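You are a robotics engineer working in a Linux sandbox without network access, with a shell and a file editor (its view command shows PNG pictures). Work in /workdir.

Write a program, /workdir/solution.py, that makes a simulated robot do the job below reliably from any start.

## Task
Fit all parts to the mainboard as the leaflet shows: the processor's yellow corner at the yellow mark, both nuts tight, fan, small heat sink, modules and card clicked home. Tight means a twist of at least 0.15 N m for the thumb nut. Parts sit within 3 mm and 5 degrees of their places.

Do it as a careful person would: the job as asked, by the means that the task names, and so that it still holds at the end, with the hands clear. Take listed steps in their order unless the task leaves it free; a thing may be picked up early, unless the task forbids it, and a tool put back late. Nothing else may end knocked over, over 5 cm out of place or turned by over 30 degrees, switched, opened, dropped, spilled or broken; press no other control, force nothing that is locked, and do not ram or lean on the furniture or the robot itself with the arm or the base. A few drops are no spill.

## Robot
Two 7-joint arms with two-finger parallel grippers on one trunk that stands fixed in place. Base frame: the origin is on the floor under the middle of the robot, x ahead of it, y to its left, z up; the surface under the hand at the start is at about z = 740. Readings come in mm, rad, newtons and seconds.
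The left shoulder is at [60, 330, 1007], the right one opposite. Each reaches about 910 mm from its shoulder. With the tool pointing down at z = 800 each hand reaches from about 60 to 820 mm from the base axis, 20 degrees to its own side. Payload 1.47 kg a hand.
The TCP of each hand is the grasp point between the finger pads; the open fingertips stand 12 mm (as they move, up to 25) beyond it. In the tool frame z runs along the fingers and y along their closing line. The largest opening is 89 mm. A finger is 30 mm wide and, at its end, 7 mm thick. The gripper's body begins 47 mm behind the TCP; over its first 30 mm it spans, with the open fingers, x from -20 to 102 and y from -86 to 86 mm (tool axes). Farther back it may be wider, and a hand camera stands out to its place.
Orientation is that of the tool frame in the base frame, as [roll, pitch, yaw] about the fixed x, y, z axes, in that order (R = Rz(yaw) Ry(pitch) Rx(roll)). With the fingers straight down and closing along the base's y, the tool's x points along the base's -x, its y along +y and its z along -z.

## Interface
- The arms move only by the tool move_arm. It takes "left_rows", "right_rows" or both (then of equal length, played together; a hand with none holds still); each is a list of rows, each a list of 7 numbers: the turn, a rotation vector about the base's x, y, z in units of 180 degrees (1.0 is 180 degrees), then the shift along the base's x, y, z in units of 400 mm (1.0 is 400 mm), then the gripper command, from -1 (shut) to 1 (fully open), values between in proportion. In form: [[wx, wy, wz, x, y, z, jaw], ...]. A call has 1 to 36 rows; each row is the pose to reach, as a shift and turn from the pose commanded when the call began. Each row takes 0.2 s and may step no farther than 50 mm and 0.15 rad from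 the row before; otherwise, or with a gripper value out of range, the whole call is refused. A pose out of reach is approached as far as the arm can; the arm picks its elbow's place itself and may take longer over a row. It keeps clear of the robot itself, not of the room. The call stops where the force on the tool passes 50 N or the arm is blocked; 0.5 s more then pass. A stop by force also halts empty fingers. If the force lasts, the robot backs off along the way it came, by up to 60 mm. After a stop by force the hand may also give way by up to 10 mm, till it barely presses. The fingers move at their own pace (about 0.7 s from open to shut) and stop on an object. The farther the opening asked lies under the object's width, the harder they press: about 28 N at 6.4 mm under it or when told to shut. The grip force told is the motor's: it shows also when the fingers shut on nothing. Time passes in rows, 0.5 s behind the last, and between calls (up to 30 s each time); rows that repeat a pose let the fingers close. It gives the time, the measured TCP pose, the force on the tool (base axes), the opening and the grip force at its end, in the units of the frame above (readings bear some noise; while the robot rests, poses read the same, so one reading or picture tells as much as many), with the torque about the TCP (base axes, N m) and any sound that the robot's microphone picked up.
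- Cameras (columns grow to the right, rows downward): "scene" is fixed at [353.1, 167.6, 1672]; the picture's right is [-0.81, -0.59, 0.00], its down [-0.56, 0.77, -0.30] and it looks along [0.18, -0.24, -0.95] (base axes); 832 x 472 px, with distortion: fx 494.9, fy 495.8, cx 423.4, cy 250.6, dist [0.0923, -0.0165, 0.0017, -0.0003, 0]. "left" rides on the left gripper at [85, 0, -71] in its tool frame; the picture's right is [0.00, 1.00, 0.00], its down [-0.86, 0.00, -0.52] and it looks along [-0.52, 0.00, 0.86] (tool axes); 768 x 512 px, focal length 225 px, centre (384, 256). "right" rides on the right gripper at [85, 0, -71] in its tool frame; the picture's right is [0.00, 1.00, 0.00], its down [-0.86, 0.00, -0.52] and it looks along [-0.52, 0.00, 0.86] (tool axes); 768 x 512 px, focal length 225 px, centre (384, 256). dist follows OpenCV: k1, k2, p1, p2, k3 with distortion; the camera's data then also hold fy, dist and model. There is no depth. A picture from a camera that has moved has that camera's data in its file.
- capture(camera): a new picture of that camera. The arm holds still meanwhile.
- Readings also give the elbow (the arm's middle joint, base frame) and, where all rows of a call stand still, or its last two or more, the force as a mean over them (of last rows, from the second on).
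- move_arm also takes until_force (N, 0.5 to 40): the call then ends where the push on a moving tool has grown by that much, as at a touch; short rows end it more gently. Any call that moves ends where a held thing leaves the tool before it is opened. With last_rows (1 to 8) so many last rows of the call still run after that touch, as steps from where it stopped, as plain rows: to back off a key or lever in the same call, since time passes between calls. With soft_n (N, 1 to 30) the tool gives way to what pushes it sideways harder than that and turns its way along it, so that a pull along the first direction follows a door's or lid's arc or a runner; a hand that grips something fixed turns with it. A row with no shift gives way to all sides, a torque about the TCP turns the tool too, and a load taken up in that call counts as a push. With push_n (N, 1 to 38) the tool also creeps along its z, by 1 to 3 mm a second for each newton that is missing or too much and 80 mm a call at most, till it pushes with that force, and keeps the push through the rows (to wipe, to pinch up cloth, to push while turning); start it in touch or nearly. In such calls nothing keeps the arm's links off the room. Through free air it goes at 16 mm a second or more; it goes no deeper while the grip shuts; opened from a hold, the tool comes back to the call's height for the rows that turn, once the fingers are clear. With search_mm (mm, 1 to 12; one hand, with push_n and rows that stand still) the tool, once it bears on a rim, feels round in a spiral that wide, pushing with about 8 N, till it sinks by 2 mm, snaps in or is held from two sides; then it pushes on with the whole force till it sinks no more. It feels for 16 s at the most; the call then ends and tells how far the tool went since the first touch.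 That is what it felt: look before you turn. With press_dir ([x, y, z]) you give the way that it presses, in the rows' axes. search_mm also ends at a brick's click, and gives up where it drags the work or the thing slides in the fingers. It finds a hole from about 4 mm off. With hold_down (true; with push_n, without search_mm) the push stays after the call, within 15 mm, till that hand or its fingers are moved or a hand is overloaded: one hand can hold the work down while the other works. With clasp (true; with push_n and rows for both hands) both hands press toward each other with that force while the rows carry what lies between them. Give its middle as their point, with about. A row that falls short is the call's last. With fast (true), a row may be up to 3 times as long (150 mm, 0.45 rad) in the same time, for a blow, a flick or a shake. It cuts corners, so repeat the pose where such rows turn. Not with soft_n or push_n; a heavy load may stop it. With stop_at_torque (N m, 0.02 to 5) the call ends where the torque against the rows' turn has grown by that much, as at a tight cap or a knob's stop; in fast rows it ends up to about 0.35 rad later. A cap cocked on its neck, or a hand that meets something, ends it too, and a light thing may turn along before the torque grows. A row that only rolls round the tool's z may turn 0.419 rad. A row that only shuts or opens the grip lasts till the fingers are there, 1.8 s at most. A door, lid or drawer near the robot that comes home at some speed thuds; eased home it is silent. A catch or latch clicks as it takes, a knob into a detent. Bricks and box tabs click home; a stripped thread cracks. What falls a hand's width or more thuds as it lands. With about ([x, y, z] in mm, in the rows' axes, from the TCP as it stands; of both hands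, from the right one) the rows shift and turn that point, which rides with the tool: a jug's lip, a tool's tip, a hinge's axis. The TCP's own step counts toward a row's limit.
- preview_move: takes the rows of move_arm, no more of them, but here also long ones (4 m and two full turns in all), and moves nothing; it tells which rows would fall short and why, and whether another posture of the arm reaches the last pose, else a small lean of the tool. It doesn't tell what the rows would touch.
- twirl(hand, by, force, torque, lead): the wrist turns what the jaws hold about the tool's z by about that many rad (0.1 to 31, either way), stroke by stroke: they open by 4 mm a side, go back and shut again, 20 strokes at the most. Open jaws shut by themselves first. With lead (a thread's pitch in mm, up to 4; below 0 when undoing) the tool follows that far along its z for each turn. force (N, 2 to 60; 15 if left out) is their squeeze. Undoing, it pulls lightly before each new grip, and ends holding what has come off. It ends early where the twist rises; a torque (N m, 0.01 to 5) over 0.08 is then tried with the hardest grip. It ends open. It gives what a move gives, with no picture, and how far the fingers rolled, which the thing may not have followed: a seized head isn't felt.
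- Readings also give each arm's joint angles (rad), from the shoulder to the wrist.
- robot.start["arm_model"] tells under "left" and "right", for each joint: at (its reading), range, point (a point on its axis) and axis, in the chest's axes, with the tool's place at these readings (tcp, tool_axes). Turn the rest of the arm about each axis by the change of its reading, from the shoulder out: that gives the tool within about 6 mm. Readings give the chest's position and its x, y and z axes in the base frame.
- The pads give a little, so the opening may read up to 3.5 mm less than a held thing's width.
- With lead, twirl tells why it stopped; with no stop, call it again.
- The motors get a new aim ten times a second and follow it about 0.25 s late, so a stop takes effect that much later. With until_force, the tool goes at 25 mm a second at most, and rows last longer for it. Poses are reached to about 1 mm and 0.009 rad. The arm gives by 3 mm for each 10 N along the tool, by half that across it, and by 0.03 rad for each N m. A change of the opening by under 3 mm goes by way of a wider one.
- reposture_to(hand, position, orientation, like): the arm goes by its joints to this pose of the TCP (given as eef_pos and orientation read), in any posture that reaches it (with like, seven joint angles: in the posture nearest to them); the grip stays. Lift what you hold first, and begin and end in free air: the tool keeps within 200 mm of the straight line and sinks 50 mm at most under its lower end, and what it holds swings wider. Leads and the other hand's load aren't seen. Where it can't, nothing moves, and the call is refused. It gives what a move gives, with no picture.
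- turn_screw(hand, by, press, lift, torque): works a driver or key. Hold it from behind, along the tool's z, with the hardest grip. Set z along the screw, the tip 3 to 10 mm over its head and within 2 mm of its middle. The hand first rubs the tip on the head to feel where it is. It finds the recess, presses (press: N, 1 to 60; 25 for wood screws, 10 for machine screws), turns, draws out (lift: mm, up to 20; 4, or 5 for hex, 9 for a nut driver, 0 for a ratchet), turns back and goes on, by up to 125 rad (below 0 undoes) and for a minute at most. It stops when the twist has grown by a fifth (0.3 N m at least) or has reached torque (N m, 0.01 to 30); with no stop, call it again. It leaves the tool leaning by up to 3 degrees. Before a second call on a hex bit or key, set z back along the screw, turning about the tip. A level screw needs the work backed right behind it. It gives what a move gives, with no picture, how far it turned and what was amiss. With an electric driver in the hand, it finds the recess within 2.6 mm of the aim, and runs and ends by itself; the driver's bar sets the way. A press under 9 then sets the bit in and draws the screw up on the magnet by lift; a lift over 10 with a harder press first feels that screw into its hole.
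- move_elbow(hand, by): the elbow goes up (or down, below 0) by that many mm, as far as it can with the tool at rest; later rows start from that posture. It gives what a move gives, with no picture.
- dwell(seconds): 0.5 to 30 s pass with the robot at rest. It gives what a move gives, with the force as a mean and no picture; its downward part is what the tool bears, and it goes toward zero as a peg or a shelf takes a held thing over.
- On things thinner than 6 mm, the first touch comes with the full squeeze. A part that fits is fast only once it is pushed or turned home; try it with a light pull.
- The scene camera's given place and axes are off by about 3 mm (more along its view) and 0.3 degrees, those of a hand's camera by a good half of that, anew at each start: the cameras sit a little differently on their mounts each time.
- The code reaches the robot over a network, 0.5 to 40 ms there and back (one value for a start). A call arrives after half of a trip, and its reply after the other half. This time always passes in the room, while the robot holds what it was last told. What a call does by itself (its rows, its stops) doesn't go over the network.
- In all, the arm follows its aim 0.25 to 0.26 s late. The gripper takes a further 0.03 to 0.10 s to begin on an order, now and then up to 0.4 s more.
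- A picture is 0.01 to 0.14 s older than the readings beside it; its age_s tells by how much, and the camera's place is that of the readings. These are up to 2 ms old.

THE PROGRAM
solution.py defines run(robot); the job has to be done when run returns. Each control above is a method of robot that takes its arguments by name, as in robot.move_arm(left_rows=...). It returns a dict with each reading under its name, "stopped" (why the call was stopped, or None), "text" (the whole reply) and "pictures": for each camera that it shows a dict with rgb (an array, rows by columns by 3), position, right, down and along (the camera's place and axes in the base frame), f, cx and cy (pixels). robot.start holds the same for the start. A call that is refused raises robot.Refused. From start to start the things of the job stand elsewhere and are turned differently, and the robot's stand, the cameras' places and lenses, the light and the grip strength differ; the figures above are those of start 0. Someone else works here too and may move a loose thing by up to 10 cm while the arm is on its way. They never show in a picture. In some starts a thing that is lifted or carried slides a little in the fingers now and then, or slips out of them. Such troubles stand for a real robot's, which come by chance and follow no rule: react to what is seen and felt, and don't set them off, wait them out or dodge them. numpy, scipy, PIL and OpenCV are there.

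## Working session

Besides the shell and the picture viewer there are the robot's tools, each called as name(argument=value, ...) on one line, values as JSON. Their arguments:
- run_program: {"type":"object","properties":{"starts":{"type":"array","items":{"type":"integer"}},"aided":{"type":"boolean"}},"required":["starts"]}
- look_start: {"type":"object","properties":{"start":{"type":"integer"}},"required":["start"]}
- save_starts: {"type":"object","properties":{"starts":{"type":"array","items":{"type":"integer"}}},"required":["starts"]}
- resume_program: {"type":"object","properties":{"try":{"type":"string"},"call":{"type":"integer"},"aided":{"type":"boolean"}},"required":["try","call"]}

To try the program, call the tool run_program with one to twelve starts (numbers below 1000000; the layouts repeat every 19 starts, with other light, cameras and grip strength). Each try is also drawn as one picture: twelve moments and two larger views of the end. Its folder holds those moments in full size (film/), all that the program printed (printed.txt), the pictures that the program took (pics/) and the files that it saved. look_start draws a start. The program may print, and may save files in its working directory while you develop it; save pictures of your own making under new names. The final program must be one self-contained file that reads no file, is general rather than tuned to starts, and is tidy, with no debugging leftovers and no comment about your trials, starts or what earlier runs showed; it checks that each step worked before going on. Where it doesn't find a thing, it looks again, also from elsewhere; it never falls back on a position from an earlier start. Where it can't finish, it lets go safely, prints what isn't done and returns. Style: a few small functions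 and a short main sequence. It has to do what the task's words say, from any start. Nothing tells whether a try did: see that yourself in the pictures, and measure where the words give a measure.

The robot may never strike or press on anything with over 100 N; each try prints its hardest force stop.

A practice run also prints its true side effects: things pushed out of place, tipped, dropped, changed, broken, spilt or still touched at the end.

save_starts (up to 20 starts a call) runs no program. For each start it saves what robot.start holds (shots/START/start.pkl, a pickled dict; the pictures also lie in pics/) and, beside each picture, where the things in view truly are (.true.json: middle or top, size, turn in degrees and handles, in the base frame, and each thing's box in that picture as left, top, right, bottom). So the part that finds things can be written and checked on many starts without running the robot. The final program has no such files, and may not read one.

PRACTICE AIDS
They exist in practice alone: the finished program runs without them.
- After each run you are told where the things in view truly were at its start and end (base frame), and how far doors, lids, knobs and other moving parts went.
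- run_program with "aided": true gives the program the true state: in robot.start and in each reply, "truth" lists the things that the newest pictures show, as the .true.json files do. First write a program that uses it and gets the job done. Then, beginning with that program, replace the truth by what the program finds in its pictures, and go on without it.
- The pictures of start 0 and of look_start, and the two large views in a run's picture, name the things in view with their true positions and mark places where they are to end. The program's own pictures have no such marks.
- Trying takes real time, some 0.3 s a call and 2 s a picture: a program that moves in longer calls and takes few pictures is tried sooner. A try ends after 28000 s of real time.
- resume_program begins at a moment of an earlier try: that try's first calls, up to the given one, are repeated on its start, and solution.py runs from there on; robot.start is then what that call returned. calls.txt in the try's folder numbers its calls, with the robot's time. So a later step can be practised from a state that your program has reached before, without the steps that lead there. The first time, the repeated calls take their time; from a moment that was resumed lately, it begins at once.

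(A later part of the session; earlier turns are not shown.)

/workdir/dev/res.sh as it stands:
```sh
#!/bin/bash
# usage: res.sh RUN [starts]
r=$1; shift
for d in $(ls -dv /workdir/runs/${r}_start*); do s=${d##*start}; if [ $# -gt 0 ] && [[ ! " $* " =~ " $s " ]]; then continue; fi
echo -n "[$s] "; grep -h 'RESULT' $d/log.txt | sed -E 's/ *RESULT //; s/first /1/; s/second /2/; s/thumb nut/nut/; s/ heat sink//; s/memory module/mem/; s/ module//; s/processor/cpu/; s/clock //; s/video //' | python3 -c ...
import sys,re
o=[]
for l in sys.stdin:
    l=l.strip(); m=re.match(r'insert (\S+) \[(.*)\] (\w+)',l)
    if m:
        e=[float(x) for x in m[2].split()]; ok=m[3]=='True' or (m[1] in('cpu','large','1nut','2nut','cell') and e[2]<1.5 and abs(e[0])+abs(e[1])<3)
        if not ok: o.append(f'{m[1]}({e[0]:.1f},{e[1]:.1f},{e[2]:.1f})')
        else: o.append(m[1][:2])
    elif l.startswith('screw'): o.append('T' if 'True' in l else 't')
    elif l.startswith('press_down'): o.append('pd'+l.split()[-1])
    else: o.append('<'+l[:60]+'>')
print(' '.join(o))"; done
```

```bash
cd /workdir; for s in 0 2 4 13; do echo "== $s"; grep -h 'EXP' runs/012_start$s/log.txt | cut -c1-230 | sed 's/||.*//' ; done | head -110; dev/res.sh 010
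```

```text
== 0
  EXP processor off [0. 0. 0.] touch [ 0.   0.1 -1.1  0.2 -0.   0.3] False
  EXP large heat sink off [-1.2 -1.  -0. ] touch [-1.5 -1.2 14.2 -0.   0.1  0.1] False
  EXP   search 18s [-2.7 -1.3 -2.3 -0.2 -0.5 -0.2] [0.2 0.6 6.4] False  
  EXP large heat sink off [0. 0. 0.] touch [ 0.7 -0.2 -0.9 -0.1 -0.3 -0. ] False
  EXP first thumb nut off [-0.1 -1.5  0. ] touch [ 0.  -0.9  5.4 -0.   0.1  0. ] False
  EXP   search 8s [ 0.3 -0.5 -1.  -0.1  0.8 -0.4] [-0.1 -1.7  7.1] False stopped in row 2 (right hand): it sank and bears again, or is held from two sides; the commanded pose is now the measured one 
  EXP second thumb nut off [-1.5 -0.1 -0. ] touch [-1.2 -0.7  5.3 -0.3  0.1 -0.1] False
  EXP   search 3s [-0.  -0.2 -1.9 -0.1  0.1 -0.1] [-2.2 -1.6  5.4] False stopped in row 2 (right hand): it sank and bears again, or is held from two sides; the commanded pose is now the measured one 
  EXP fan off [-1.5  0.1 -0. ] touch [-0.8  0.1  1.   0.1 -0.1  0. ] False
  EXP   search 2s [-0.5  0.4  0.2 -0.1  0.5  0. ] [-2.   0.8  7.9] True stopped in row 2 (left hand): it sank and bears again, or is held from two sides; the commanded pose is now the measured one 
  EXP small heat sink off [-1.5 -0.3 -0. ] touch [-1.2 -1.1  5.1 -0.  -0.2 -0.2] False
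  EXP   search 5s [ 0.3  0.3  0.   0.1 -0.2 -0.2] [-0.1  1.2  7.2] True stopped in row 2 (left hand): it sank and bears again, or is held from two sides; the commanded pose is now the measured one 
  EXP flash module off [ 1.1 -1.  -0. ] touch [-0.  -0.2  6.3  0.2  0.1  0. ] False
  EXP   search 3s [ 0.1  0.  -1.3 -0.   0.1  0. ] [-2.3 -0.2  7. ] True stopped in row 2 (right hand): it sank and bears again, or is held from two sides; the commanded pose is now the measured one 
  EXP clock cell off [0.9 0.9 0.7] touch [-0.3  0.8  0.4 -0.  -0.1 -0.1] False
  EXP video card off [-0.5 -1.4 -0. ] touch [-0.1  0.1  7.8  0.3 -0.1  0.3] False
  EXP   search 4s [-0.2  0.2 -0.2 -0.1  0.2 -0.1] [-0.1  2.4  8.7] True stopped in row 2 (left hand): it sank and bears again, or is held from two sides; the commanded pose is now the measured one 
  EXP first memory module off [-1.5 -0.1  0. ] touch [-1.7  0.1 13.6 -0.1  0.2 -0.3] False
  EXP   search 5s [-1.9  0.5  5.4  1.3  1.  -0.7] [-0.2  1.2  9.9] False stopped in row 2 (left hand): it sank and bears again, or is held from two sides; the commanded pose is now the measured one 
  EXP first memory module off [0. 0. 0.] touch [ 1.6  0.2  9.6  0.1 -0.1 -0. ] False
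  EXP   search 6s [ 1.4 -0.7  3.3  1.  -1.8  0.9] [0.1 1.4 9.8] False stopped in row 2 (left hand): it sank and bears again, or is held from two sides; the commanded pose is now the measured one 
  EXP first memory module off [0. 0. 0.] touch [ 1.4  0.2  6.4  0.1 -0.1 -0.2] False
  EXP   search 8s [ 1.4 -0.2  4.6 -2.2 -0.3  0.1] [0.4 0.6 7.7] False stopped in row 2 (left hand): it sank and bears again, or is held from two sides; the commanded pose is now the measured one 
  EXP first memory module off [0. 0. 0.] touch [1.3 0.4 9.8 0.1 0.1 0.2] False
  EXP   search 5s [ 1.1 -0.1  4.   0.2 -0.8  0.2] [0.9 0.4 9.7] False stopped in row 2 (left hand): it sank and bears again, or is held from two sides; the commanded pose is now the measured one 
  EXP first memory module off [0. 0. 0.] touch [ 1.3  0.  10.   0.1 -0.1 -0.3] False
  EXP   search 9s [ 1.  -0.6  4.   0.5 -0.3  0.8] [ 0.8 -0.1  8.9] False stopped in row 2 (left hand): it sank and bears again, or is held from two sides; the commanded pose is now the measured one 
  EXP first memory module off [0. 0. 0.] touch [ 1.5 -0.1  2.6 -0.2 -0.1 -0.2] False
  EXP   search 5s [ 1.5 -0.2 -3.4  0.7 -0.9  0.7] [0.6 0.2 9.8] False stopped in row 2 (left hand): it sank and bears again, or is held from two sides; the commanded pose is now the measured one 
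== 2
  EXP processor off [0. 0. 0.] touch [ 0.5 -0.8  0.1 -0.3  0.2  0. ] False
  EXP large heat sink off [-2.2 -0.4 -0. ] touch [-2.6 -1.  14.6  0.1 -0.   0.1] False
  EXP   search 5s [-0.1 -0.3 -0.3  0.   0.2 -0.5] [-0.2 -0.2  4.6] False stopped in row 2 (right hand): it sank and bears again, or is held from two sides; the commanded pose is now the measured one 
  EXP first thumb nut off [-0.8  2.  -0. ] touch [-0.6  1.1  5.2 -0.1  0.1 -0.2] False
  EXP   search 18s [-3.3 -3.8 -1.8  0.2 -0.6 -0.2] [ 0.2 -0.5  7.4] False  
  EXP first thumb nut off [0. 0. 0.] touch [-0.   0.4 -0.7 -0.1 -0.1 -0.1] False
  EXP second thumb nut off [ 1.1 -1.9  0. ] touch [ 1.1 -1.9  6.7  0.  -0.2  0.1] False
  EXP   search 8s [-0.5 -0.9 -1.   0.  -0.5 -1.1] [-0.6  0.7  6.7] False stopped in row 2 (right hand): it sank and bears again, or is held from two sides; the commanded pose is now the measured one 
  EXP fan off [-1.4  1.7 -0. ] touch [-0.2  1.7  5.8  0.2 -0.   0.1] False
  EXP   search 5s [-1.9 -0.7 -0.5 -0.2 -0.6  0. ] [-1.4  0.2  6.8] True stopped in row 2 (left hand): it sank and bears again, or is held from two sides; the commanded pose is now the measured one 
  EXP small heat sink off [-1.6 -1.5  0. ] touch [-0.9 -0.4  1.2  0.1 -0.   0.1] False
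  EXP   search 2s [-0.4  0.  -0.1  0.  -0.   0.1] [-1.2  3.1  6.6] True stopped in row 2 (left hand): it sank and bears again, or is held from two sides; the commanded pose is now the measured one 
  EXP flash module off [ 2.2 -0.   0. ] touch [ 2.1  0.5  7.2 -0.1  0.  -0.2] False
  EXP   search 3s [-0.9 -0.2 -1.8 -0.6  0.6  0.1] [-1.7  0.9  6.9] True stopped in row 2 (right hand): it sank and bears again, or is held from two sides; the commanded pose is now the measured one 
  EXP clock cell off [ 1.5  1.5 -0.6] touch [ 3.8 -1.3 -0.7  0.1  0.1  0.1] False
  EXP   search 7s [-1.5  0.2  0.5 -0.6 -1.  -1.1] [-0.6 -1.6  7. ] False stopped in row 2 (right hand): it sank and bears again, or is held from two sides; the commanded pose is now the measured one 
  EXP video card off [-1.  2.  0.] touch [ 0.1  0.4  7.1 -0.4 -0.1 -0.1] False
  EXP   search 4s [ 0.2  0.3 -0.5  0.4  0.1  0.1] [-2.5  0.3  8.5] True stopped in row 2 (left hand): it sank and bears again, or is held from two sides; the commanded pose is now the measured one 
  EXP first memory module off [-2.1 -0.6 -0. ] touch [-2.5  0.4 11.5 -0.2  0.   0.1] False
  EXP   search 4s [ 0.6  0.8  0.7 -0.2 -3.   0.7] [-1.2  1.  10.4] False stopped in row 2 (left hand): it sank and bears again, or is held from two sides; the commanded pose is now the measured one 
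  EXP first memory module off [0. 0. 0.] touch [ 0.4  0.  10.3  0.1  0.1  0.1] False
  EXP   search 17s [ 0.4 -0.5  3.3 -0.6 -0.8 -0.2] [0.7 0.4 8. ] False  
  EXP first memory module off [0. 0. 0.] touch [ 0.3  0.5 11.6 -0.1  0.1  0.1] False
  EXP   search 17s [ 0.2 -0.7  5.2 -1.  -0.3  1.8] [0.9 0.3 8. ] False  
  EXP first memory module off [0. 0. 0.] touch [-0.2  0.4 12.8  0.1 -0.  -0.2] False
  EXP   search 17s [-0.6 -0.3  1.5 -0.2 -1.8 -0.2] [0.8 0.2 8. ] True stopped in row 2 (left hand): it sank and bears again, or is held from two sides; the commanded pose is now the measured one 
  EXP second memory module off [ 2.  -0.9  0. ] touch [ 1.4 -1.1 11.7 -0.1  0.2  0.2] False
  EXP   search 3s [ 1.2 -4.5  3.5 -0.8  0.1 -1.8] [-1.9  3.3  8.2] False stopped in row 2 (left hand): it sank and bears again, or is held from two sides; the commanded pose is now the measured one 
  EXP second memory module off [0. 0. 0.] touch [-0.1  0.6  8.  -0.1  0.1  0.1] False
  EXP   search 15s [-0.2 -0.4 -2.5 -0.2  0.5 -0.1] [0.4 0.4 8. ] True stopped in row 2 (left hand): it sank and bears again, or is held from two sides; the commanded pose is now the measured one 
== 4
  EXP processor off [0. 0. 0.] touch [-1.1  1.  -2.1  0.  -0.1  0.1] False
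  EXP large heat sink off [-1.5 -2.6  0. ] touch [-1.6 -2.9 14.7  0.1  0.   0.1] False
  EXP   search 8s [ 0.6 -0.8 -0.3 -0.3 -0.8 -0. ] [-0.1 -0.2  5.6] False stopped in row 2 (right hand): it sank and bears again, or is held from two sides; the commanded pose is now the measured one 
  EXP first thumb nut off [ 3.  -0.3 -0. ] touch [ 2.7 -0.1  6.7  0.  -0.  -0.2] False
  EXP   search 7s [ 0.8  0.5 -0.7 -0.2  1.   0.1] [ 1.2 -0.6  6.6] False stopped in row 2 (right hand): it sank and bears again, or is held from two sides; the commanded pose is now the measured one 
  EXP second thumb nut off [ 2.8 -1.   0. ] touch [ 3.4 -0.3  6.8  0.   0.1 -0.2] False
  EXP   search 7s [-0.2  0.1 -0.7 -0.2 -0.7  0.1] [ 0.2 -0.9  6.8] False stopped in row 2 (right hand): it sank and bears again, or is held from two sides; the commanded pose is now the measured one 
  EXP fan off [-1.   2.8  0. ] touch [-0.   3.1  5.2 -0.1 -0.  -0.2] False
  EXP   search 5s [-2.1  0.3 -1.2 -0.3 -0.2  0. ] [-0.6  0.   6.9] True stopped in row 2 (left hand): it sank and bears again, or is held from two sides; the commanded pose is now the measured one 
  EXP small heat sink off [ 2.6  1.4 -0. ] touch [ 2.4  2.6  4.9 -0.2 -0.1  0.3] False
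  EXP   search 17s [ 0.8  0.1  2.5 -0.1  0.5  0.8] [-0.6  0.7  7.7] False  
  EXP small heat sink off [0. 0. 0.] touch [-0.2 -0.4  2.4 -0.  -0.2  0.2] False
  EXP   search 8s [ 0.4 -0.3  2.9 -0.3  1.9 -0.3] [-1.2  0.4  7.9] False stopped in row 2 (left hand): it sank and bears again, or is held from two sides; the commanded pose is now the measured one 
  EXP small heat sink off [0. 0. 0.] touch [-0.2  0.2  3.7  0.1  0.1  0.1] False
  EXP   search 17s [ 2.  -1.2  2.5  1.3 -1.   0.8] [-1.1  0.1  7.5] False  
  EXP small heat sink off [0. 0. 0.] touch [ 1.9 -0.6  4.9 -0.1  0.1  0.1] False
  EXP   search 8s [-0.4 -0.6  2.3  0.  -1.   0.1] [0.5 0.9 7.9] False stopped in row 2 (left hand): it sank and bears again, or is held from two sides; the commanded pose is now the measured one 
  EXP small heat sink off [0. 0. 0.] touch [-1.4  0.1  4.8  0.1 -0.1  0.1] False
  EXP   search 11s [-0.1 -0.8  2.  -0.4 -1.7 -0.4] [0.1 0.4 7.9] False stopped in row 2 (left hand): it sank and bears again, or is held from two sides; the commanded pose is now the measured one 
  EXP small heat sink off [0. 0. 0.] touch [ 0.5  0.2  2.5  0.1 -0.1  0. ] False
  EXP   search 17s [-0.1 -1.   2.7  1.   0.2  1. ] [-0.2 -0.8  7.8] False  
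== 13
  EXP processor off [0. 0. 0.] touch [-0.   1.   0.2 -0.2 -0.1  0.1] False
  EXP large heat sink off [-1.6 -1.5  0. ] touch [-1.9 -2.2 14.5  0.   0.   0.1] False
  EXP   search 5s [ 0.9 -0.1 -0.5  0.   0.  -0.3] [-0.4 -0.5  4.8] False stopped in row 2 (right hand): it sank and bears again, or is held from two sides; the commanded pose is now the measured one 
  EXP first thumb nut off [ 1.5 -1.7  0. ] touch [ 1.1 -0.8  5.8 -0.1 -0.  -0.1] False
  EXP   search 2s [ 0.4 -0.5 -0.3  0.2  0.4  0. ] [-3.   0.4  4.4] False stopped in row 2 (right hand): it sank and bears again, or is held from two sides; the commanded pose is now the measured one 
  EXP second thumb nut off [-0.9  2.   0. ] touch [-0.2  0.2 -0.5 -0.1 -0.3  0.2] False
  EXP fan off [2.2 0.3 0. ] touch [2.8 1.  5.3 0.2 0.1 0.1] False
  EXP   search 2s [ 1.8  0.8 -0.4 -0.1  0.5  0.1] [-1.1 -0.4  5.3] True stopped in row 2 (left hand): it sank and bears again, or is held from two sides; the commanded pose is now the measured one 
  EXP small heat sink off [ 1.9  1.1 -0. ] touch [ 1.5 -0.   4.9  0.1 -0.1 -0.1] False
  EXP   search 5s [-0.8  0.4 -0.2 -0.1  0.1  0.2] [-0.6  0.9  7.1] True stopped in row 2 (left hand): it sank and bears again, or is held from two sides; the commanded pose is now the measured one 
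  EXP flash module off [0.6 2.1 0. ] touch [ 0.2  0.3  4.7  0.   0.2 -0. ] False
  EXP   search 3s [ 0.   0.3 -3.   0.7 -0.2 -0.4] [-2.7  0.4  7.5] True stopped in row 2 (right hand): it sank and bears again, or is held from two sides; the commanded pose is now the measured one 
  EXP clock cell off [-0.  -1.5  1.6] touch [ 8.6 -0.4  1.8 -0.3 -0.2 -0. ] False
  EXP   search 8s [-1.3  0.  -0.3 -0.4  0.4  0.6] [ 0.7 -0.3  7.1] False stopped in row 2 (right hand): it sank and bears again, or is held from two sides; the commanded pose is now the measured one 
  EXP video card off [-0.2  2.2  0. ] touch [ 0.3  2.2  8.8 -0.  -0.  -0. ] False
  EXP   search 5s [ 0.   0.1 -0.5 -0.5  0.2  0.1] [-0.8  1.   8.6] True stopped in row 2 (left hand): it sank and bears again, or is held from two sides; the commanded pose is now the measured one 
  EXP first memory module off [1.1 1.9 0. ] touch [ 0.7  2.9 11.4  0.   0.  -0.2] False
  EXP   search 18s [ 0.3  0.6  1.5 -1.   0.   0.3] [-0.9  1.   7.8] False  
  EXP first memory module off [0. 0. 0.] touch [ 0.1  0.7  8.6  0.1 -0.2  0.4] False
  EXP   search 9s [ 0.  -0.   2.2  0.1 -0.8 -0.7] [-0.1 -0.2  8.6] False stopped in row 2 (left hand): it sank and bears again, or is held from two sides; the commanded pose is now the measured one 
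  EXP first memory module off [0. 0. 0.] touch [ 0.3  0.   8.9 -0.2 -0.2  0.1] False
  EXP   search 10s [ 0.2  0.  -0.9  0.6 -0.6 -0.2] [ 0.4 -0.4  8.6] True stopped in row 2 (left hand): it sank and bears again, or is held from two sides; the commanded pose is now the measured one 
  EXP second memory module off [0.1 2.2 0. ] touch [ 0.   1.6  4.6 -0.3 -0.2  0.1] False
  EXP   search 6s [-0.2  0.5  0.9  0.7 -0.2 -0.6] [-1.1  0.6  7.4] False stopped in row 2 (left hand): it sank and bears again, or is held from two sides; the commanded pose is now the measured one 
  EXP second memory module off [0. 0. 0.] touch [-0.1  1.   8.5  0.2 -0.1  0.2] False
  EXP   search 18s [-0.2  0.6  1.8  1.   0.7 -0.5] [-0.3 -0.1  7.8] False  
[0] cp pd-0.6 la 1n <lost the 2nut slipped out of the fingers> <stopped row 1 steps farther than a row can; nothing moved>
[1] cp pd-0.5 la 1n 2n t T T T fan(-0.5,2.8,-0.0) fan(-0.3,2.6,1.1) fa sm fl <lost the cell slipped out of the fingers> <stopped the right arm was stopped on its way>
[2] cp pd-0.4 la <unconfirmed large> 1n 2n t T T T fa sm fl ce ca 1m 2m
[3] <lost the cpu slipped out of the fingers> <stopped the right arm was stopped on its way>
[4] cp pd-0.4 la 1n 2n t T T T fan(-1.3,2.6,-1.4) fa sm fl ce ca 1m 2m
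[6] cp pd-0.7 la 1n 2n t T T T fa <lost the small slipped out of the fingers> <lost the fingers missed the small> small(-0.0,0.2,-0.6) small(-0.1,0.2,-0.6) small(0.2,-0.1,-0.6) small(0.2,0.2,-0.4) small(0.4,0.2,-0.8) small(0.4,0.3,-0.4) <stopped the small does not go in>
[8] cp pd-0.4 la 1n 2n t T T T fa sm fl ce ca 1m 2m
[9] cp pd-0.5 la <unconfirmed large> 1n 2n t T T T fan(-1.3,2.2,-0.6) fan(0.5,-0.6,4.2) fan(-1.5,2.9,-0.6) fan(-2.9,0.8,4.1) fan(-1.3,2.5,0.8) fan(-1.3,2.9,-0.6) <stopped the fan does not go in>
[10] cp pd-0.7 la 1n 2n t T T T fa sm fl cell(1.6,2.4,9.6) ce ca 1m 2m
[13] cp pd-0.8 la <unconfirmed large> 1n 2n t T T T fa small(-1.6,0.4,-1.1) small(-0.9,0.5,-0.8) small(-1.4,0.4,-1.1) small(-1.3,0.4,-1.1) small(-1.0,0.3,-0.9) small(-1.2,0.5,-1.0) <stopped the small does not go in>
[16] <stopped row 1 steps farther than a row can; nothing moved>
[17] <stopped row 1 steps farther than a row can; nothing moved>
```

```bash
cd /workdir; ls /tmp/src_010; grep -n -A42 '^def press\|^def insert' /tmp/src_010/*job*.py | head -120; for s in 2 4 8 10; do grep -A60 '===== first memory' runs/010_start$s/log.txt | grep -v 'look\|judge\|truth' | cut -c1-150 | head -40; done
```

```text
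a_head.py
b_shape.py
c_kit.py
d_fit.py
e_search.py
f_arm.py
g_bench.py
h_plan.py
i_job.py
57:def press(arm, goal, limit):
58-    """Pushes the held part down in line with its goal, until it clicks, resists or strays."""
59-    for _ in range(25):
60-        error = (goal - arm.held.frame)[:3, 3]
61-        note('      rel', gap(goal, arm.held.frame).round(1))
62-        if arm.clicked or arm.force[2] > limit or norm(error[:2]) > 2.5 or error[2] > 6:
63-            return
64-        arm.shift(*(0.5 * error[:2] + 0.06 * arm.force[:2]), -1.2)
65-
66-
67:def insert(arm, goal):
68-    """Lowers the held part to its goal; returns whether it got home."""
69-    part, arm.clicked = arm.held, False
70-    clicks = part.fastening == "click"
71-    arm.go(raised(goal, part.entry + 2 - part.release) @ inv(part.place), step=5, until_force=4)
72-    arm.go(raised(goal, -1) @ inv(part.place), step=1.5, until_force=3)
73-    for _ in range(3):
74-        if part.fastening != "press":
75-            press(arm, goal, 20 if clicks else 4)
76-        error = gap(goal, part.frame)
77-        if arm.clicked or not clicks and error[2] < 1.5 or norm(error[:2]) > 2.5:
78-            break
79-        arm.unload(5)
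80-        arm.follow([pose(*goal[:3, 0] * along) @ arm.aim for along in (1.2, 2.4, 0, -1.2, -2.4, 0)])
81-    note('RESULT insert', part.name, error.round(1), arm.clicked)
82-    return arm.clicked if clicks else error[2] < 1.5 and norm(error[:2]) < 2.5
83-
84-
85-def place(bench, arm, goal):
86-    """Sets the held part into its place on the board and lets go of it."""
87-    part = arm.held
88-    line_up(bench, arm, goal, 75)
89-    for _ in range(6):
90-        line_up(bench, arm, goal, part.entry + 10)
91-        home = insert(arm, bench.board.frame @ goal)
92-        if home:
93-            arm.release().put(bench.board.frame @ raised(goal, -part.release), bench.board)
94-            return let_go(arm, part.width + PLAY - 4)
95-        arm.unload()
96-        arm.go(raised(arm.aim, 25), step=5)
97-    raise Trouble(f"the {part.name} does not go in")
98-
99-
100:def press_down(bench, arm, part):
101-    """Presses on the top of a part with the shut fingers; returns how far it stands proud."""
102-    top = part.frame @ pose(z=part.shape.high[2])
103-    hand = arm.upright(*raised(top, fingertip(0))[:3, 3], arm.twist(arm.aim))
104-    arm.opening = 0
105-    arm.travel(raised(hand, 15))
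106-    arm.go(raised(hand, -2), step=1.5, until_force=3)
107-    for _ in range(8):
108-        if arm.force[2] < 10:
109-            arm.shift(0, 0, -1.2)
110-    proud = (arm.frame - hand)[2, 3]
111-    note('RESULT press_down', part.name, round(proud, 1))
112-    arm.unload()
113-    arm.go(raised(hand, HOVER), step=10)
114-    return proud
115-
116-
117-def install(bench, part):
118-    """Carries a part to the board, again and again if need be, until it is seen to be there."""
119-    for _ in range(6):
120-        note('=====', part.name)
121-        arm, grip, goal = approach(bench, part)
122-        try:
123-            pick(arm, part, grip)
124-            place(bench, arm, goal)
125-            if part.fastening == "press":
126-                press_down(bench, arm, part)
127-            if bench.see(part, [arm.look()]):
128-                return
129-            note('RESULT unconfirmed', part.name)
130-            return
131-        except Lost as lost:
132-            note('RESULT lost', lost)
133-            bench.find_again(part, arm)
134-    raise Trouble(f"the {part.name} keeps getting lost")
135-
136-
137-# ---------------------------------------------------------------- nuts
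138-
139-def twist_tight(arm):
140-    """Twists on in short steps; returns whether the nut resists well over the twist asked for."""
141-    firm = 0
142-    for _ in range(12):
  ===== first memory module
  plan first memory module 4.8 left (array([  -0.,    0., -180.]), [(417, 22), (506, -58)])
  #436 653s l approach n18  at [509.4 140.1 830.2] e [-0.5  0.4 -1.5] [-0.3 -0.2 -0.2] f [-0.2 -0.1  0.1] w 16.8 q7 0.45 tw 23 st 422  
  #439 655s l pick n2  at [509.  140.5 811.3] e [-1.   0.2 -0.4] [-0.1 -0.3  0.2] f [-0.8  0.5  0.6] w 16.8 q7 0.45 tw 22 st 418  
  #440 657s l pick n8 {'until_force': 5} at [510.9 139.1 786.2] e [ 0.9 -1.2 -0.5] [ 0.2  0.1 -0.4] f [ 0.8 -0.4 -0.5] w 16.8 q7 0.48 tw 23 st 417  
  #441 658s l pick n1  at [510.9 139.1 786.1] e [ 0.5 -0.7 -0.4] [ 0.1  0.  -0.2] f [ 0.1 -0.   0. ] w 6.1 q7 0.48 tw 23 st 417  
  #442 660s l pick n5  at [510.5 139.  806.8] e [-0.1 -0.5  0.5] [ 0.1  0.  -0.1] f [ 0.7 -0.4  0.5] w 6.1 q7 0.47 tw 23 st 419  
  #443 664s l line_up n19  at [521.2 -22.1 869.5] e [-0.4  0.6 -1.2] [ 0.1  0.1 -0. ] f [-0.5 -1.2  0.2] w 6.1 q7 -0.89 tw -58 st 515  
  #446 667s l line_up n3  at [521.4 -21.1 823.5] e [-0.1  0.6  0. ] [-0.2  0.1 -0.1] f [ 0.1 -0.3 -0.3] w 6.1 q7 -0.89 tw -58 st 505  
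  #449 669s l insert n3 {'until_force': 4} at [521.1 -21.5 816.5] e [-0.6  0.5  0.1] [-0.  -0.   0.2] f [ 0.7  0.2 -0.7] w 6.1 q7 -0.89 tw -58 st 505 
  #450 671s l insert n14 {'until_force': 3} at [522.1 -21.4 808.9] e [ 0.4  0.6 11.5] [0.  0.1 0.2] f [ 0.1 -0.4  0. ] w 6.1 q7 -0.88 tw -58 st 504  s
        rel [-0.5  0.3 10.5  0.  -0.1 -0.2]
  #451 672s l press n1  at [522.  -21.5 808.9] e [0.1 0.2 1.2] [ 0.1 -0.  -0. ] f [0.5 1.4 2.6] w 6.1 q7 -0.88 tw -58 st 504  
        rel [-0.4  0.3 10.5  0.1 -0.1 -0.2]
  #452 673s l press n1  at [522.1 -21.5 808.6] e [0.3 0.2 1.6] [ 0. -0.  0.] f [-0.8  1.3  3.7] w 6.1 q7 -0.88 tw -58 st 504  
        rel [-0.4  0.4 10.2  0.1 -0.1 -0.2]
  #453 674s l press n1  at [522.  -21.6 808.2] e [0.3 0.2 1.8] [0. 0. 0.] f [-0.6  3.2  4.8] w 6.1 q7 -0.88 tw -58 st 504  
        rel [-0.3  0.3  9.8  0.1 -0.1 -0.2]
  #454 674s l press n1  at [522.1 -21.7 808. ] e [ 0.5 -0.   2.1] [ 0.  0. -0.] f [-0.1  3.2  4.7] w 6.1 q7 -0.88 tw -58 st 504  
        rel [-0.3  0.4  9.6  0.1 -0.1 -0.2]
  #455 675s l press n1  at [521.6 -21.7 805.5] e [ 0.  -0.1 -0.1] [ 0.2 -0.  -0.1] f [2.  2.3 3.2] w 6.1 q7 -0.87 tw -58 st 503  
        rel [-0.2  0.1  7.1  0.3 -0.1 -0.1]
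  #456 676s l press n1  at [521.8 -21.6 804.7] e [ 0.1 -0.   0.4] [-0.1 -0.1 -0.1] f [0.8 3.1 4.5] w 6.1 q7 -0.88 tw -58 st 504  
        rel [-0.4  0.1  6.3  0.1 -0.  -0.1]
  #457 676s l press n1  at [521.9 -21.6 804.3] e [ 0.2 -0.   1. ] [ 0.  0. -0.] f [-1.4  4.1  5.9] w 6.1 q7 -0.88 tw -58 st 503  
        rel [-0.3  0.2  5.9  0.1 -0.1 -0.1]
  #458 677s l press n1  at [521.9 -21.6 804.2] e [ 0.3 -0.1  1.7] [ 0.  0. -0.] f [-0.9  4.   6.9] w 6.1 q7 -0.88 tw -58 st 503  
        rel [-0.3  0.2  5.8  0.1 -0.1 -0.1]
  #459 678s l press n1  at [522.  -21.7 804. ] e [ 0.5 -0.2  2. ] [-0.1 -0.1 -0. ] f [-1.6  5.3  9.3] w 6.1 q7 -0.88 tw -58 st 504  
        rel [-0.3  0.3  5.6  0.1  0.  -0.1]
  #460 678s l press n1  at [521.9 -21.7 803.9] e [ 0.5 -0.3  2.3] [ 0.1  0.1 -0. ] f [-1.5  3.5  9.5] w 6.1 q7 -0.88 tw -58 st 503  
        rel [-0.2  0.3  5.5  0.2 -0.1 -0.1]
  #461 679s l press n1  at [521.9 -21.7 803.7] e [ 0.5 -0.3  2.4] [ 0.2 -0.1 -0. ] f [-0.8  4.1 10.4] w 6.1 q7 -0.87 tw -58 st 503  
        rel [-0.3  0.4  5.3  0.3  0.  -0.1]
  #462 680s l press n1  at [521.7 -21.7 803.3] e [ 0.4 -0.3  2.2] [ 0.3 -0.1 -0.1] f [-0.8  3.4 11.6] w 6.1 q7 -0.87 tw -58 st 502  
        rel [-0.3  0.3  4.9  0.5  0.   0. ]
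  #463 680s l press n1  at [521.9 -21.8 802.5] e [ 0.6 -0.3  1.7] [-0.   0.1 -0.1] f [-1.7  4.5 13.8] w 6.1 q7 -0.87 tw -58 st 503  
        rel [-0.1  0.4  4.1  0.3 -0.1  0. ]
  #464 681s l press n1  at [521.9 -21.7 802.4] e [ 0.7 -0.3  2.1] [ 0.1  0.2 -0. ] f [-2.1  5.1 15.6] w 6.1 q7 -0.87 tw -58 st 502  
        rel [-0.2  0.4  4.   0.4 -0.2  0. ]
  ===== first memory module
  plan first memory module 4.3 left (array([  -0.,    0., -180.]), [(366, 13), (470, -44)])
  #497 711s l approach n16  at [478.7 200.5 834.2] e [0.  1.3 2.5] [-0.4  0.2  0.1] f [ 0.  -0.  -0.2] w 16.7 q7 0.34 tw 13 st 371  
  #501 715s l pick n2  at [481.3 202.  810.7] e [ 2.3  1.2 -0.9] [-0.1 -0.   0.3] f [0.2 0.2 0.2] w 16.7 q7 0.38 tw 12 st 369  
  #502 718s l pick n8 {'until_force': 5} at [478.  200.2 785.7] e [-1.  -0.6 -0.9] [-0.1  0.  -0.2] f [ 0.3  0.3 -0.3] w 16.7 q7 0.45 tw 13 st 363  
  #503 718s l pick n1  at [478.  200.3 785.7] e [-0.6 -0.2 -0.6] [-0.1  0.  -0.1] f [ 0.  -0.3 -0. ] w 6.3 q7 0.45 tw 13 st 363  
  #504 720s l pick n5  at [478.6 199.9 806.6] e [ 0.2 -0.5  0.6] [-0.1  0.  -0.1] f [-0.2  0.1  0.1] w 6.3 q7 0.41 tw 13 st 366  
  #505 724s l line_up n17  at [501.6  11.3 871.7] e [ 0.4 -0.7  1.4] [0.4 0.1 0.2] f [-0.1  0.1  0.4] w 6.3 q7 -0.50 tw -44 st 480  
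  #509 728s l line_up n3  at [502.7  12.5 821.6] e [ 1.5  0.5 -1.2] [ 0.1 -0.   0.2] f [-0.4 -0.2 -0. ] w 6.3 q7 -0.47 tw -44 st 472  
  #512 731s l insert n3 {'until_force': 4} at [500.9  12.3 813.7] e [-0.6  0.2 -0.4] [ 0.1 -0.1 -0. ] f [ 0.5 -0.1  0.6] w 6.3 q7 -0.45 tw -44 st 469 
  #513 734s l insert n14 {'until_force': 3} at [502.   11.9 805.2] e [ 0.5 -0.2 10.1] [ 0.  -0.1 -0.1] f [ 1.   0.8 -0.5] w 6.3 q7 -0.44 tw -44 st 470
        rel [0.3 0.5 9.1 0.  0.1 0.1]
  #514 734s l press n1  at [501.8  12.  805.3] e [ 0.  -0.   1.3] [0.1 0.1 0.1] f [ 1.1 -0.9 -0.5] w 6.3 q7 -0.44 tw -44 st 469  
        rel [ 0.2  0.4  9.2  0.2 -0.   0. ]
  #515 735s l press n1  at [501.7  11.9 805.3] e [ 0.1 -0.1  2. ] [0.2 0.1 0.1] f [ 0.9 -1.2  3.9] w 6.3 q7 -0.44 tw -44 st 468  
        rel [ 0.3  0.4  9.2  0.3 -0.   0. ]
  #516 736s l press n1  at [501.5  11.9 804.8] e [-0.  -0.1  1.9] [0.1 0.  0. ] f [0.8 0.8 4.6] w 6.3 q7 -0.44 tw -44 st 468  
        rel [ 0.2  0.2  8.7  0.3 -0.   0. ]
  #517 736s l press n1  at [501.3  11.8 803. ] e [-0.2 -0.3  0.5] [ 0.1 -0.  -0.1] f [ 0.7 -1.   3.6] w 6.3 q7 -0.44 tw -44 st 468  
        rel [ 0.3 -0.   6.9  0.3  0.1  0.1]
  #518 737s l press n1  at [501.4  11.9 801.3] e [-0.  -0.2 -0.2] [-0.1 -0.1 -0.1] f [-0.1  0.5  3.7] w 6.3 q7 -0.44 tw -44 st 468  
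        rel [ 0.2 -0.   5.2  0.2  0.1  0.1]
  #519 738s l press n1  at [501.4  11.9 800.9] e [ 0.  -0.2  0.7] [-0. -0. -0.] f [-1.   1.1  5.6] w 6.3 q7 -0.44 tw -44 st 468  
        rel [ 0.2 -0.   4.8  0.2  0.1  0.1]
  #520 739s l press n1  at [501.8  11.7 800.5] e [ 0.5 -0.5  1.2] [-0.  -0.   0.1] f [-2.1  2.3  7.3] w 6.3 q7 -0.44 tw -44 st 469  
        rel [0.4 0.4 4.4 0.2 0.1 0. ]
  #521 739s l press n1  at [501.8  11.7 800.3] e [ 0.6 -0.6  1.7] [0.1 0.1 0.1] f [-1.   1.8  9. ] w 6.3 q7 -0.43 tw -44 st 468  
        rel [ 0.5  0.4  4.2  0.3 -0.   0. ]
  #522 740s l press n1  at [501.8  11.7 800.3] e [ 0.7 -0.7  2.2] [ 0.1  0.1 -0.1] f [-0.5  1.9  8.4] w 6.3 q7 -0.43 tw -44 st 468  
        rel [ 0.5  0.4  4.2  0.3 -0.   0.1]
  #523 741s l press n1  at [501.7  11.8 800. ] e [ 0.6 -0.6  2.2] [ 0.2  0.1 -0. ] f [0.7 1.4 9.8] w 6.3 q7 -0.43 tw -44 st 467  
        rel [ 0.5  0.4  3.9  0.4 -0.1  0.1]
  #524 742s l press n1  at [501.5  11.9 799.4] e [ 0.4 -0.5  1.9] [ 0.1  0.1 -0. ] f [-0.4  1.7 11.8] w 6.3 q7 -0.43 tw -44 st 467  
        rel [ 0.3  0.3  3.3  0.5 -0.1  0.1]
  #525 742s l press n1  at [501.4  11.9 799.2] e [ 0.3 -0.6  2.2] [ 0.2  0.2 -0. ] f [ 0.1  0.9 12.4] w 6.3 q7 -0.43 tw -44 st 466  
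        rel [ 0.4  0.3  3.1  0.6 -0.2  0.1]
  #526 743s l press n1  at [501.6  12.  798.4] e [ 0.6 -0.5  1.7] [ 0.1  0.1 -0. ] f [-1.5  0.4 14.2] w 6.3 q7 -0.43 tw -44 st 466  
        rel [ 0.3  0.5  2.3  0.6 -0.2  0.1]
  #527 744s l press n1  at [501.6  12.  798.3] e [ 0.7 -0.4  2.1] [ 0.1  0.1 -0. ] f [-1.2  2.2 14.7] w 6.3 q7 -0.43 tw -44 st 466  
        rel [ 0.3  0.5  2.2  0.6 -0.2  0.1]
  ===== first memory module
  plan first memory module 5.3 left (array([  -0.,    0., -180.]), [(474, 0), (536, -68)])
  #529 732s l approach n18  at [603.4 255.  830.9] e [-0.3  0.1 -0.8] [-0.1 -0.2 -0.3] f [ 0.5 -0.7 -0.7] w 16.7 q7 0.07 tw 0 st 479  
  #532 734s l pick n2  at [601.9 254.5 811.9] e [ 0.2 -0.2  0.2] [-0.1  0.  -0. ] f [-0.2  0.4  0.3] w 16.7 q7 0.07 tw 0 st 473  
  #533 736s l pick n8 {'until_force': 5} at [601.7 255.6 785.5] e [ 0.   0.9 -1.2] [-0.1  0.  -0. ] f [-0.1 -0.5  0.4] w 16.7 q7 0.08 tw -0 st 471  
  #534 738s l pick n1  at [601.7 255.5 785.5] e [ 0.   0.4 -0.7] [-0.1  0.  -0. ] f [ 0.1 -0.1  0.3] w 6.5 q7 0.08 tw -0 st 471  
  #535 739s l pick n5  at [601.3 254.9 807.2] e [-0.4 -0.3  1.3] [-0.  0. -0.] f [ 0.1  0.  -0.6] w 6.5 q7 0.07 tw -0 st 472  
  #536 743s l line_up n18  at [618.   80.8 870.3] e [-0.4 -0.5  0.3] [ 0.3  0.1 -0.1] f [-1.  -0.4 -0.4] w 6.5 q7 -1.04 tw -68 st 545  
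  #539 746s l line_up n3  at [618.6  81.7 822.3] e [-0.2  0.1  0.9] [ 0.4 -0.1 -0.2] f [ 0.   0.7 -0.7] w 6.5 q7 -1.03 tw -68 st 537  
  #542 750s l insert n4 {'until_force': 4} at [619.9  83.  811.8] e [1.1 0.9 0.7] [-0.  -0.3 -0.3] f [0.4 0.5 0.4] w 6.5 q7 -1.04 tw -68 st 538  
  #543 752s l insert n14 {'until_force': 3} at [620.1  81.9 805. ] e [ 1.3 -0.2 12.9] [ 0.1  0.3 -0.3] f [ 1.1  0.1 -0.1] w 6.5 q7 -1.04 tw -68 st 536
        rel [ 0.3  1.3 12.   0.1 -0.3  0.3]
  #544 752s l press n1  at [620.1  81.9 805. ] e [ 0.6 -0.2  1.2] [ 0.1 -0.  -0. ] f [ 0.8 -1.6  2.3] w 6.5 q7 -1.04 tw -68 st 536  
        rel [ 0.3  1.4 12.   0.2 -0.3  0.3]
  #545 753s l press n1  at [620.   81.9 805. ] e [ 0.9 -0.2  1.9] [ 0.2 -0.   0. ] f [ 0.9 -2.2  2.2] w 6.5 q7 -1.04 tw -68 st 535  
        rel [ 0.3  1.4 12.   0.3 -0.3  0.3]
  #546 754s l press n1  at [619.9  82.  804.9] e [ 1.1 -0.1  2.3] [ 0.1 -0.   0. ] f [ 1.2 -2.4  3.5] w 6.5 q7 -1.04 tw -68 st 535  
        rel [ 0.2  1.3 11.9  0.3 -0.3  0.3]
  #547 754s l press n1  at [619.5  81.9 804.4] e [ 0.8 -0.2  2.1] [0.1 0.1 0.1] f [ 0.9 -2.4  4.2] w 6.5 q7 -1.04 tw -68 st 534  
        rel [ 0.4  0.9 11.4  0.4 -0.4  0.2]
  #548 755s l press n1  at [619.4  81.9 804.3] e [ 0.8 -0.2  2.3] [0.1 0.1 0.1] f [ 1.8 -2.3  5.2] w 6.5 q7 -1.04 tw -68 st 534  
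        rel [ 0.4  0.8 11.3  0.4 -0.4  0.2]
  #549 756s l press n1  at [619.   81.7 801.6] e [ 0.4 -0.4 -0.1] [-0.   0.  -0.1] f [-0.1 -2.4  3. ] w 6.5 q7 -1.03 tw -68 st 534  
        rel [ 0.6  0.4  8.6  0.3 -0.4  0.3]
  #550 756s l press n1  at [618.7  81.7 800.9] e [ 0.1 -0.4  0.4] [ 0.2  0.  -0. ] f [ 1.1 -1.3  4.7] w 6.5 q7 -1.03 tw -68 st 533  
        rel [ 0.7  0.2  7.9  0.5 -0.4  0.3]
  #551 757s l press n1  at [618.6  81.7 800.6] e [-0.  -0.5  1.2] [ 0.1  0.  -0. ] f [ 0.7 -1.1  5.1] w 6.5 q7 -1.03 tw -68 st 533  
        rel [ 0.7  0.1  7.6  0.5 -0.4  0.3]
  #552 758s l press n1  at [618.6  81.8 800.5] e [-0.  -0.5  1.8] [ 0.1  0.  -0. ] f [ 0.8 -2.4  5.3] w 6.5 q7 -1.03 tw -68 st 533  
        rel [ 0.6  0.1  7.5  0.6 -0.4  0.3]
  #553 759s l press n1  at [618.6  81.8 799.8] e [-0.  -0.4  1.6] [ 0.  0. -0.] f [-1.3 -0.9  8.5] w 6.5 q7 -1.03 tw -68 st 533  
        rel [ 0.6  0.1  6.8  0.5 -0.4  0.3]
  #554 759s l press n1  at [618.5  81.9 799.7] e [ 0.  -0.4  2. ] [ 0.1  0.1 -0. ] f [-0.5 -2.2  8. ] w 6.5 q7 -1.03 tw -68 st 532  
        rel [ 0.5  0.   6.7  0.6 -0.4  0.3]
  #555 760s l press n1  at [618.4  81.9 799.4] e [-0.1 -0.3  2.1] [0.3 0.  0.1] f [ 0.3 -2.5 11.5] w 6.5 q7 -1.03 tw -68 st 531  
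        rel [ 0.5  0.1  6.4  0.8 -0.4  0.2]
  #556 761s l press n1  at [618.5  82.  799. ] e [ 0.1 -0.2  2.1] [0.2 0.  0. ] f [ 0.2 -0.6 12.6] w 6.5 q7 -1.03 tw -68 st 531  
        rel [ 0.4  0.2  6.   0.8 -0.4  0.2]
  #557 762s l press n1  at [618.7  82.  798.7] e [ 0.3 -0.3  2.1] [-0.1  0.  -0. ] f [-2.8 -0.3 14.6] w 6.5 q7 -1.03 tw -68 st 532  
        rel [ 0.4  0.2  5.7  0.6 -0.4  0.3]
  ===== first memory module
  plan first memory module 5.0 left (array([  -0.,    0., -180.]), [(476, 0), (491, -57)])
  #504 709s l approach n16  at [603.9 249.  832.1] e [-1.9 -2.1  0.4] [ 0.2 -0.3  0.2] f [-0.1  0.2  0.1] w 16.6 q7 -0.02 tw -0 st 481  
  #507 711s l pick n2  at [606.1 252.  811.4] e [-0.1 -1.  -0.2] [ 0.2 -0.   0.1] f [ 0.7 -0.1 -0.1] w 16.6 q7 -0.02 tw -0 st 477  
  #509 714s l pick n8 {'until_force': 5} at [608.  252.9 787.3] e [ 1.8 -0.1  0.7] [ 0.2 -0.   0.1] f [0.  0.3 0.2] w 16.6 q7 -0.03 tw -0 st 477  
  #510 715s l pick n1  at [608.1 253.3 787.4] e [1.2 0.4 0.5] [-0.3 -0.2  0.1] f [0.2 0.  0.2] w 6.4 q7 -0.04 tw -0 st 478  
  #511 717s l pick n5  at [607.8 253.  806.5] e [ 0.4 -0.1 -0.6] [-0.3 -0.1  0.1] f [ 0.3  1.  -0.6] w 6.4 q7 -0.04 tw -0 st 479  
  #512 721s l line_up n17  at [554.9  52.9 871.3] e [ 1.   0.5 -0.5] [-0.   0.  -0.3] f [ 0.3 -0.1 -0.1] w 6.4 q7 -0.94 tw -56 st 504  
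  #516 725s l line_up n3  at [554.   53.4 826.5] e [0.5 1.1 2.1] [ 0.  -0.1  0.2] f [-0.  -0.1 -0.2] w 6.4 q7 -0.94 tw -57 st 494  
  #519 728s l insert n4 {'until_force': 4} at [554.   53.6 814.4] e [ 0.5  1.1 -0.8] [0.1 0.4 0.1] f [-0.4  0.5 -0.3] w 6.4 q7 -0.95 tw -57 st 490  
  #520 730s l insert n14 {'until_force': 3} at [552.4  52.3 806.6] e [-1.1 -0.2 10.4] [0.1 0.4 0. ] f [ 0.7  0.4 -1.5] w 6.4 q7 -0.94 tw -56 st 488  s
        rel [ 0.4 -1.   9.4  0.1 -0.4 -0. ]
  #521 731s l press n1  at [552.5  52.1 806.9] e [-0.4 -0.5  1.5] [-0.1 -0.3  0.1] f [0.  1.4 1.1] w 6.4 q7 -0.94 tw -57 st 489  
        rel [ 0.4 -0.9  9.7  0.1 -0.1 -0.1]
  #522 732s l press n1  at [553.5  52.3 806.5] e [ 0.3 -0.4  1.7] [-0.1 -0.3  0.1] f [-2.9  1.1  2.2] w 6.4 q7 -0.94 tw -57 st 491  
        rel [ 0.2 -0.   9.3 -0.   0.1 -0.1]
  #523 733s l press n1  at [553.7  52.3 806.2] e [ 0.6 -0.4  1.9] [ 0.  -0.2  0. ] f [-2.6  1.9  3.7] w 6.4 q7 -0.94 tw -57 st 491  
        rel [ 0.2  0.3  9.   0.1  0.1 -0.1]
  #524 733s l press n1  at [554.   52.1 805. ] e [ 0.9 -0.6  1.2] [ 0.2 -0.1  0. ] f [-0.6  1.2  3.5] w 6.4 q7 -0.94 tw -57 st 490  
        rel [ 0.4  0.7  7.8  0.3  0.  -0.1]
  #525 734s l press n1  at [554.2  52.2 804. ] e [ 1.1 -0.5  0.9] [0.1 0.1 0. ] f [-0.3 -0.1  3.6] w 6.4 q7 -0.94 tw -57 st 490  
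        rel [ 0.4  0.9  6.8  0.3 -0.1 -0.1]
  #526 735s l press n1  at [554.1  52.3 803.2] e [ 1.1 -0.4  0.9] [ 0.3 -0.   0. ] f [ 0.9 -1.1  3.7] w 6.4 q7 -0.94 tw -57 st 489  
        rel [ 0.3  0.9  6.   0.5 -0.  -0.1]
  #527 736s l press n1  at [553.9  52.3 802.8] e [ 0.9 -0.3  1.4] [0.3 0.  0. ] f [ 2.2 -0.8  3.8] w 6.4 q7 -0.93 tw -57 st 488  
        rel [ 0.3  0.9  5.6  0.7 -0.1 -0.1]
  #528 736s l press n1  at [553.9  52.3 802.6] e [ 0.8 -0.2  1.8] [0.2 0.  0. ] f [ 1.7 -0.2  5.1] w 6.4 q7 -0.93 tw -57 st 488  
        rel [ 0.3  0.9  5.4  0.7 -0.1 -0.1]
  #529 737s l press n1  at [553.8  52.3 802.2] e [ 0.7 -0.3  1.9] [0.1 0.1 0. ] f [ 0.1 -0.4  6.8] w 6.4 q7 -0.93 tw -57 st 488  
        rel [ 0.4  0.8  5.   0.7 -0.2 -0.1]
  #530 738s l press n1  at [553.6  52.3 802. ] e [ 0.6 -0.3  2.1] [ 0.2  0.1 -0.1] f [ 1.6 -1.1  7.5] w 6.4 q7 -0.93 tw -57 st 487  
        rel [ 0.4  0.6  4.8  0.8 -0.2 -0. ]
  #531 738s l press n1  at [553.5  52.3 801.6] e [ 0.5 -0.3  2.1] [ 0.2  0.  -0.1] f [1.4 1.  9.8] w 6.4 q7 -0.93 tw -57 st 486  
        rel [ 0.4  0.6  4.4  0.9 -0.2 -0. ]
  #532 739s l press n1  at [553.7  52.2 801.1] e [ 0.7 -0.5  1.9] [-0.1 -0.1 -0. ] f [-2.2  1.4 11. ] w 6.4 q7 -0.93 tw -57 st 488  
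        rel [ 0.4  0.7  3.9  0.7 -0.1 -0. ]
  #533 740s l press n1  at [553.6  52.2 801.1] e [ 0.8 -0.5  2.4] [ 0.1 -0.1 -0. ] f [ 0.6  1.6 11.6] w 6.4 q7 -0.93 tw -57 st 487  
        rel [ 0.4  0.6  3.9  0.8 -0.1 -0. ]
  #534 740s l press n1  at [553.5  52.2 800.9] e [ 0.7 -0.6  2.4] [ 0.2 -0.  -0. ] f [ 0.   0.2 13.8] w 6.4 q7 -0.93 tw -57 st 487  
        rel [ 0.4  0.7  3.7  0.9 -0.1 -0. ]
```

```bash
cd /workdir; grep -h -B1 'joints' runs/012_start*/log.txt | cut -c1-260 | head -24; grep -c joints runs/012_start*/log.txt | tr '\n' ' '; for s in 0 1 3 6; do grep -B2 'RESULT lost' runs/010_start$s/log.txt | cut -c1-200; done
```

```text
  #96 215s r place n6  at [481.4 -11.7 821.1] e [-3.9  3.  -0.6] [ 0.3 -0.5  0.9] f [-0.2  0.1 -1. ] w 51.9 q7 0.20 tw 29 st 456  
        joints [ 1.32  0.5  -0.73  1.97  0.45  0.84  0.2 ] text 
--
  #79 178s l run n18  at [496.5  75.7 873.7] e [ 22.  104.5   3.4] [  0.7  -1.3 -45.8] f [-0.1  0.1  0.3] w 0.0 q7 -0.04 tw -10 st 447  the held thing left the tool
        joints [ 0.04  0.27  0.52  2.03 -0.19  0.9  -0.04] text 
--
  #108 225s l run n16  at [571.1  33.9 868. ] e [57.  -5.7  2.9] [-4.5 -2.8 15. ] f [-0.1  0.  -0.1] w 0.0 q7 0.63 tw 23 st 456  the held thing left the tool
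        joints [ 0.23  0.37  0.34  1.97 -0.41  0.57  0.63] text 
--
  #194 370s r run n19  at [ 629.6 -158.2  867. ] e [  70.2 -134.7   -4.3] [-0.2  0.3 65.7] f [-0.1 -0.1 -0.1] w 0.0 q7 0.06 tw -11 st 529  the held thing left the tool
        joints [-0.21  0.6   0.63  1.63 -0.4   1.04  0.06] text 
--
  #223 420s l run n18  at [550.5  70.7 886.9] e [-60.5  92.5   2.6] [  0.5  -1.2 -65.5] f [-0.1  0.  -0.2] w 0.2 q7 0.17 tw 7 st 500  the held thing left the tool
        joints [ 0.38  0.37  0.13  1.79 -0.08  1.    0.17] text 
--
  #52 129s r run n11  at [574.8  36.8 885.4] e [-35.6 -71.6  -7.4] [-0.2  1.5 -9.1] f [-0.1  0.2 -0. ] w 0.3 q7 -0.02 tw -8 st 562  the held thing left the tool
        joints [ 0.39  0.62  0.3   1.45 -0.2   1.07 -0.02] text 
--
  #55 134s r look_at n14  at [581.7  34.7 931.5] e [ 5.2 -3.3  1.5] [0.2 0.1 0.1] f [0. 0. 0.] w 32.0 q7 -1.23 tw -80 st 587  
        joints [ 0.26  0.67  0.52  1.28 -0.33  1.28 -1.23] text 
--
  #211 382s l run n16  at [585.5 210.  873.6] e [ 55.2 157.4   1.8] [  0.9  -0.6 -51.7] f [-0.   0.1  0.1] w 0.0 q7 -0.53 tw -21 st 476  the held thing left the tool
        joints [ 0.75  0.38 -0.58  1.9   0.23  0.93 -0.53] text 
--
runs/012_start0/log.txt:1 runs/012_start1/log.txt:4 runs/012_start10/log.txt:6 runs/012_start12/log.txt:4 runs/012_start13/log.txt:0 runs/012_start2/log.txt:2 runs/012_start3/log.txt:6 runs/012_start4/log.txt:3 runs/012_start5/log.txt:11 runs/012_start6/log.txt:11 runs/012_start7/log.txt:5 runs/012_start9/log.txt:2   #121 219s r pick n5  at [ 442.7 -281.7  812.5] e [ 0.4  0.7 -0. ] [-0.1  0.1 -0. ] f [-0.1  0.7  0.2] w 21.6 q7 -1.14 tw -40 st 314  
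  #122 222s r line_up n12  at [440.8 -20.1 898.6] e [1.9 0.2 1.1] [ 0.2 -0.3  0.1] f [0.1 0.6 0.1] w 0.0 q7 -0.53 tw -0 st 438 thud stopped in row 12 (right hand): the held thing left the tool
  RESULT lost the second thumb nut slipped out of the fingers
  #606 786s r pick n1  at [ 491.5 -191.3  782.6] e [0.5 0.7 0.5] [ 0.   0.1 -0.1] f [-0.2 -0.1  1.5] w 3.2 q7 -1.13 tw -51 st 377  
  #607 787s r pick n5  at [ 491.7 -191.8  802.9] e [ 0.5 -0.1  0.6] [ 0.   0.2 -0.1] f [-0.3  0.1  0.2] w 0.1 q7 -1.08 tw -51 st 379  
  RESULT lost the clock cell slipped out of the fingers
  #41 106s r pick n1  at [ 482.4 -233.2  781.3] e [ 0.3 -0.1  0.2] [-0.1  0.1  0.1] f [-0. -0.  0.] w 39.9 q7 1.20 tw 36 st 359  
  #42 108s r pick n5  at [ 482.3 -233.   800.9] e [ 0.1  0.2 -0.3] [-0.  0.  0.] f [ 0.9  0.6 -0.7] w 0.0 q7 1.16 tw 36 st 360  
  RESULT lost the processor slipped out of the fingers
  #356 549s l pick n5  at [732.6  26.7 793.1] e [ 1.1 -0.3  0. ] [0.1 0.1 0.1] f [-0.2 -0.2 -0.6] w 26.0 q7 0.65 tw 13 st 583  
  #357 551s l line_up n10  at [598.7  31.9 883.3] e [28.9 -3.5 17.9] [-1.3  0.   2.7] f [-0.2  0.   1. ] w 0.0 q7 1.03 tw 30 st 479 thud stopped in row 9 (left hand): the held thing left the tool; 
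  RESULT lost the small heat sink slipped out of the fingers
--
  #439 712s l let_go n1  at [711.9  20.7 772.5] e [-0.1 -0.  -1.1] [ 0.2 -0.5 10.2] f [-0.1 -0.1  0. ] w 36.4 q7 -0.47 tw -16 st 588  
  #440 713s l let_go n6  at [711.6  22.1 818.9] e [-0.4  1.4  0.7] [ 0.1 -0.3  6.1] f [ 0.1  0.7 -0.7] w 36.4 q7 -0.46 tw -17 st 588  
  RESULT lost the fingers missed the small heat sink
```

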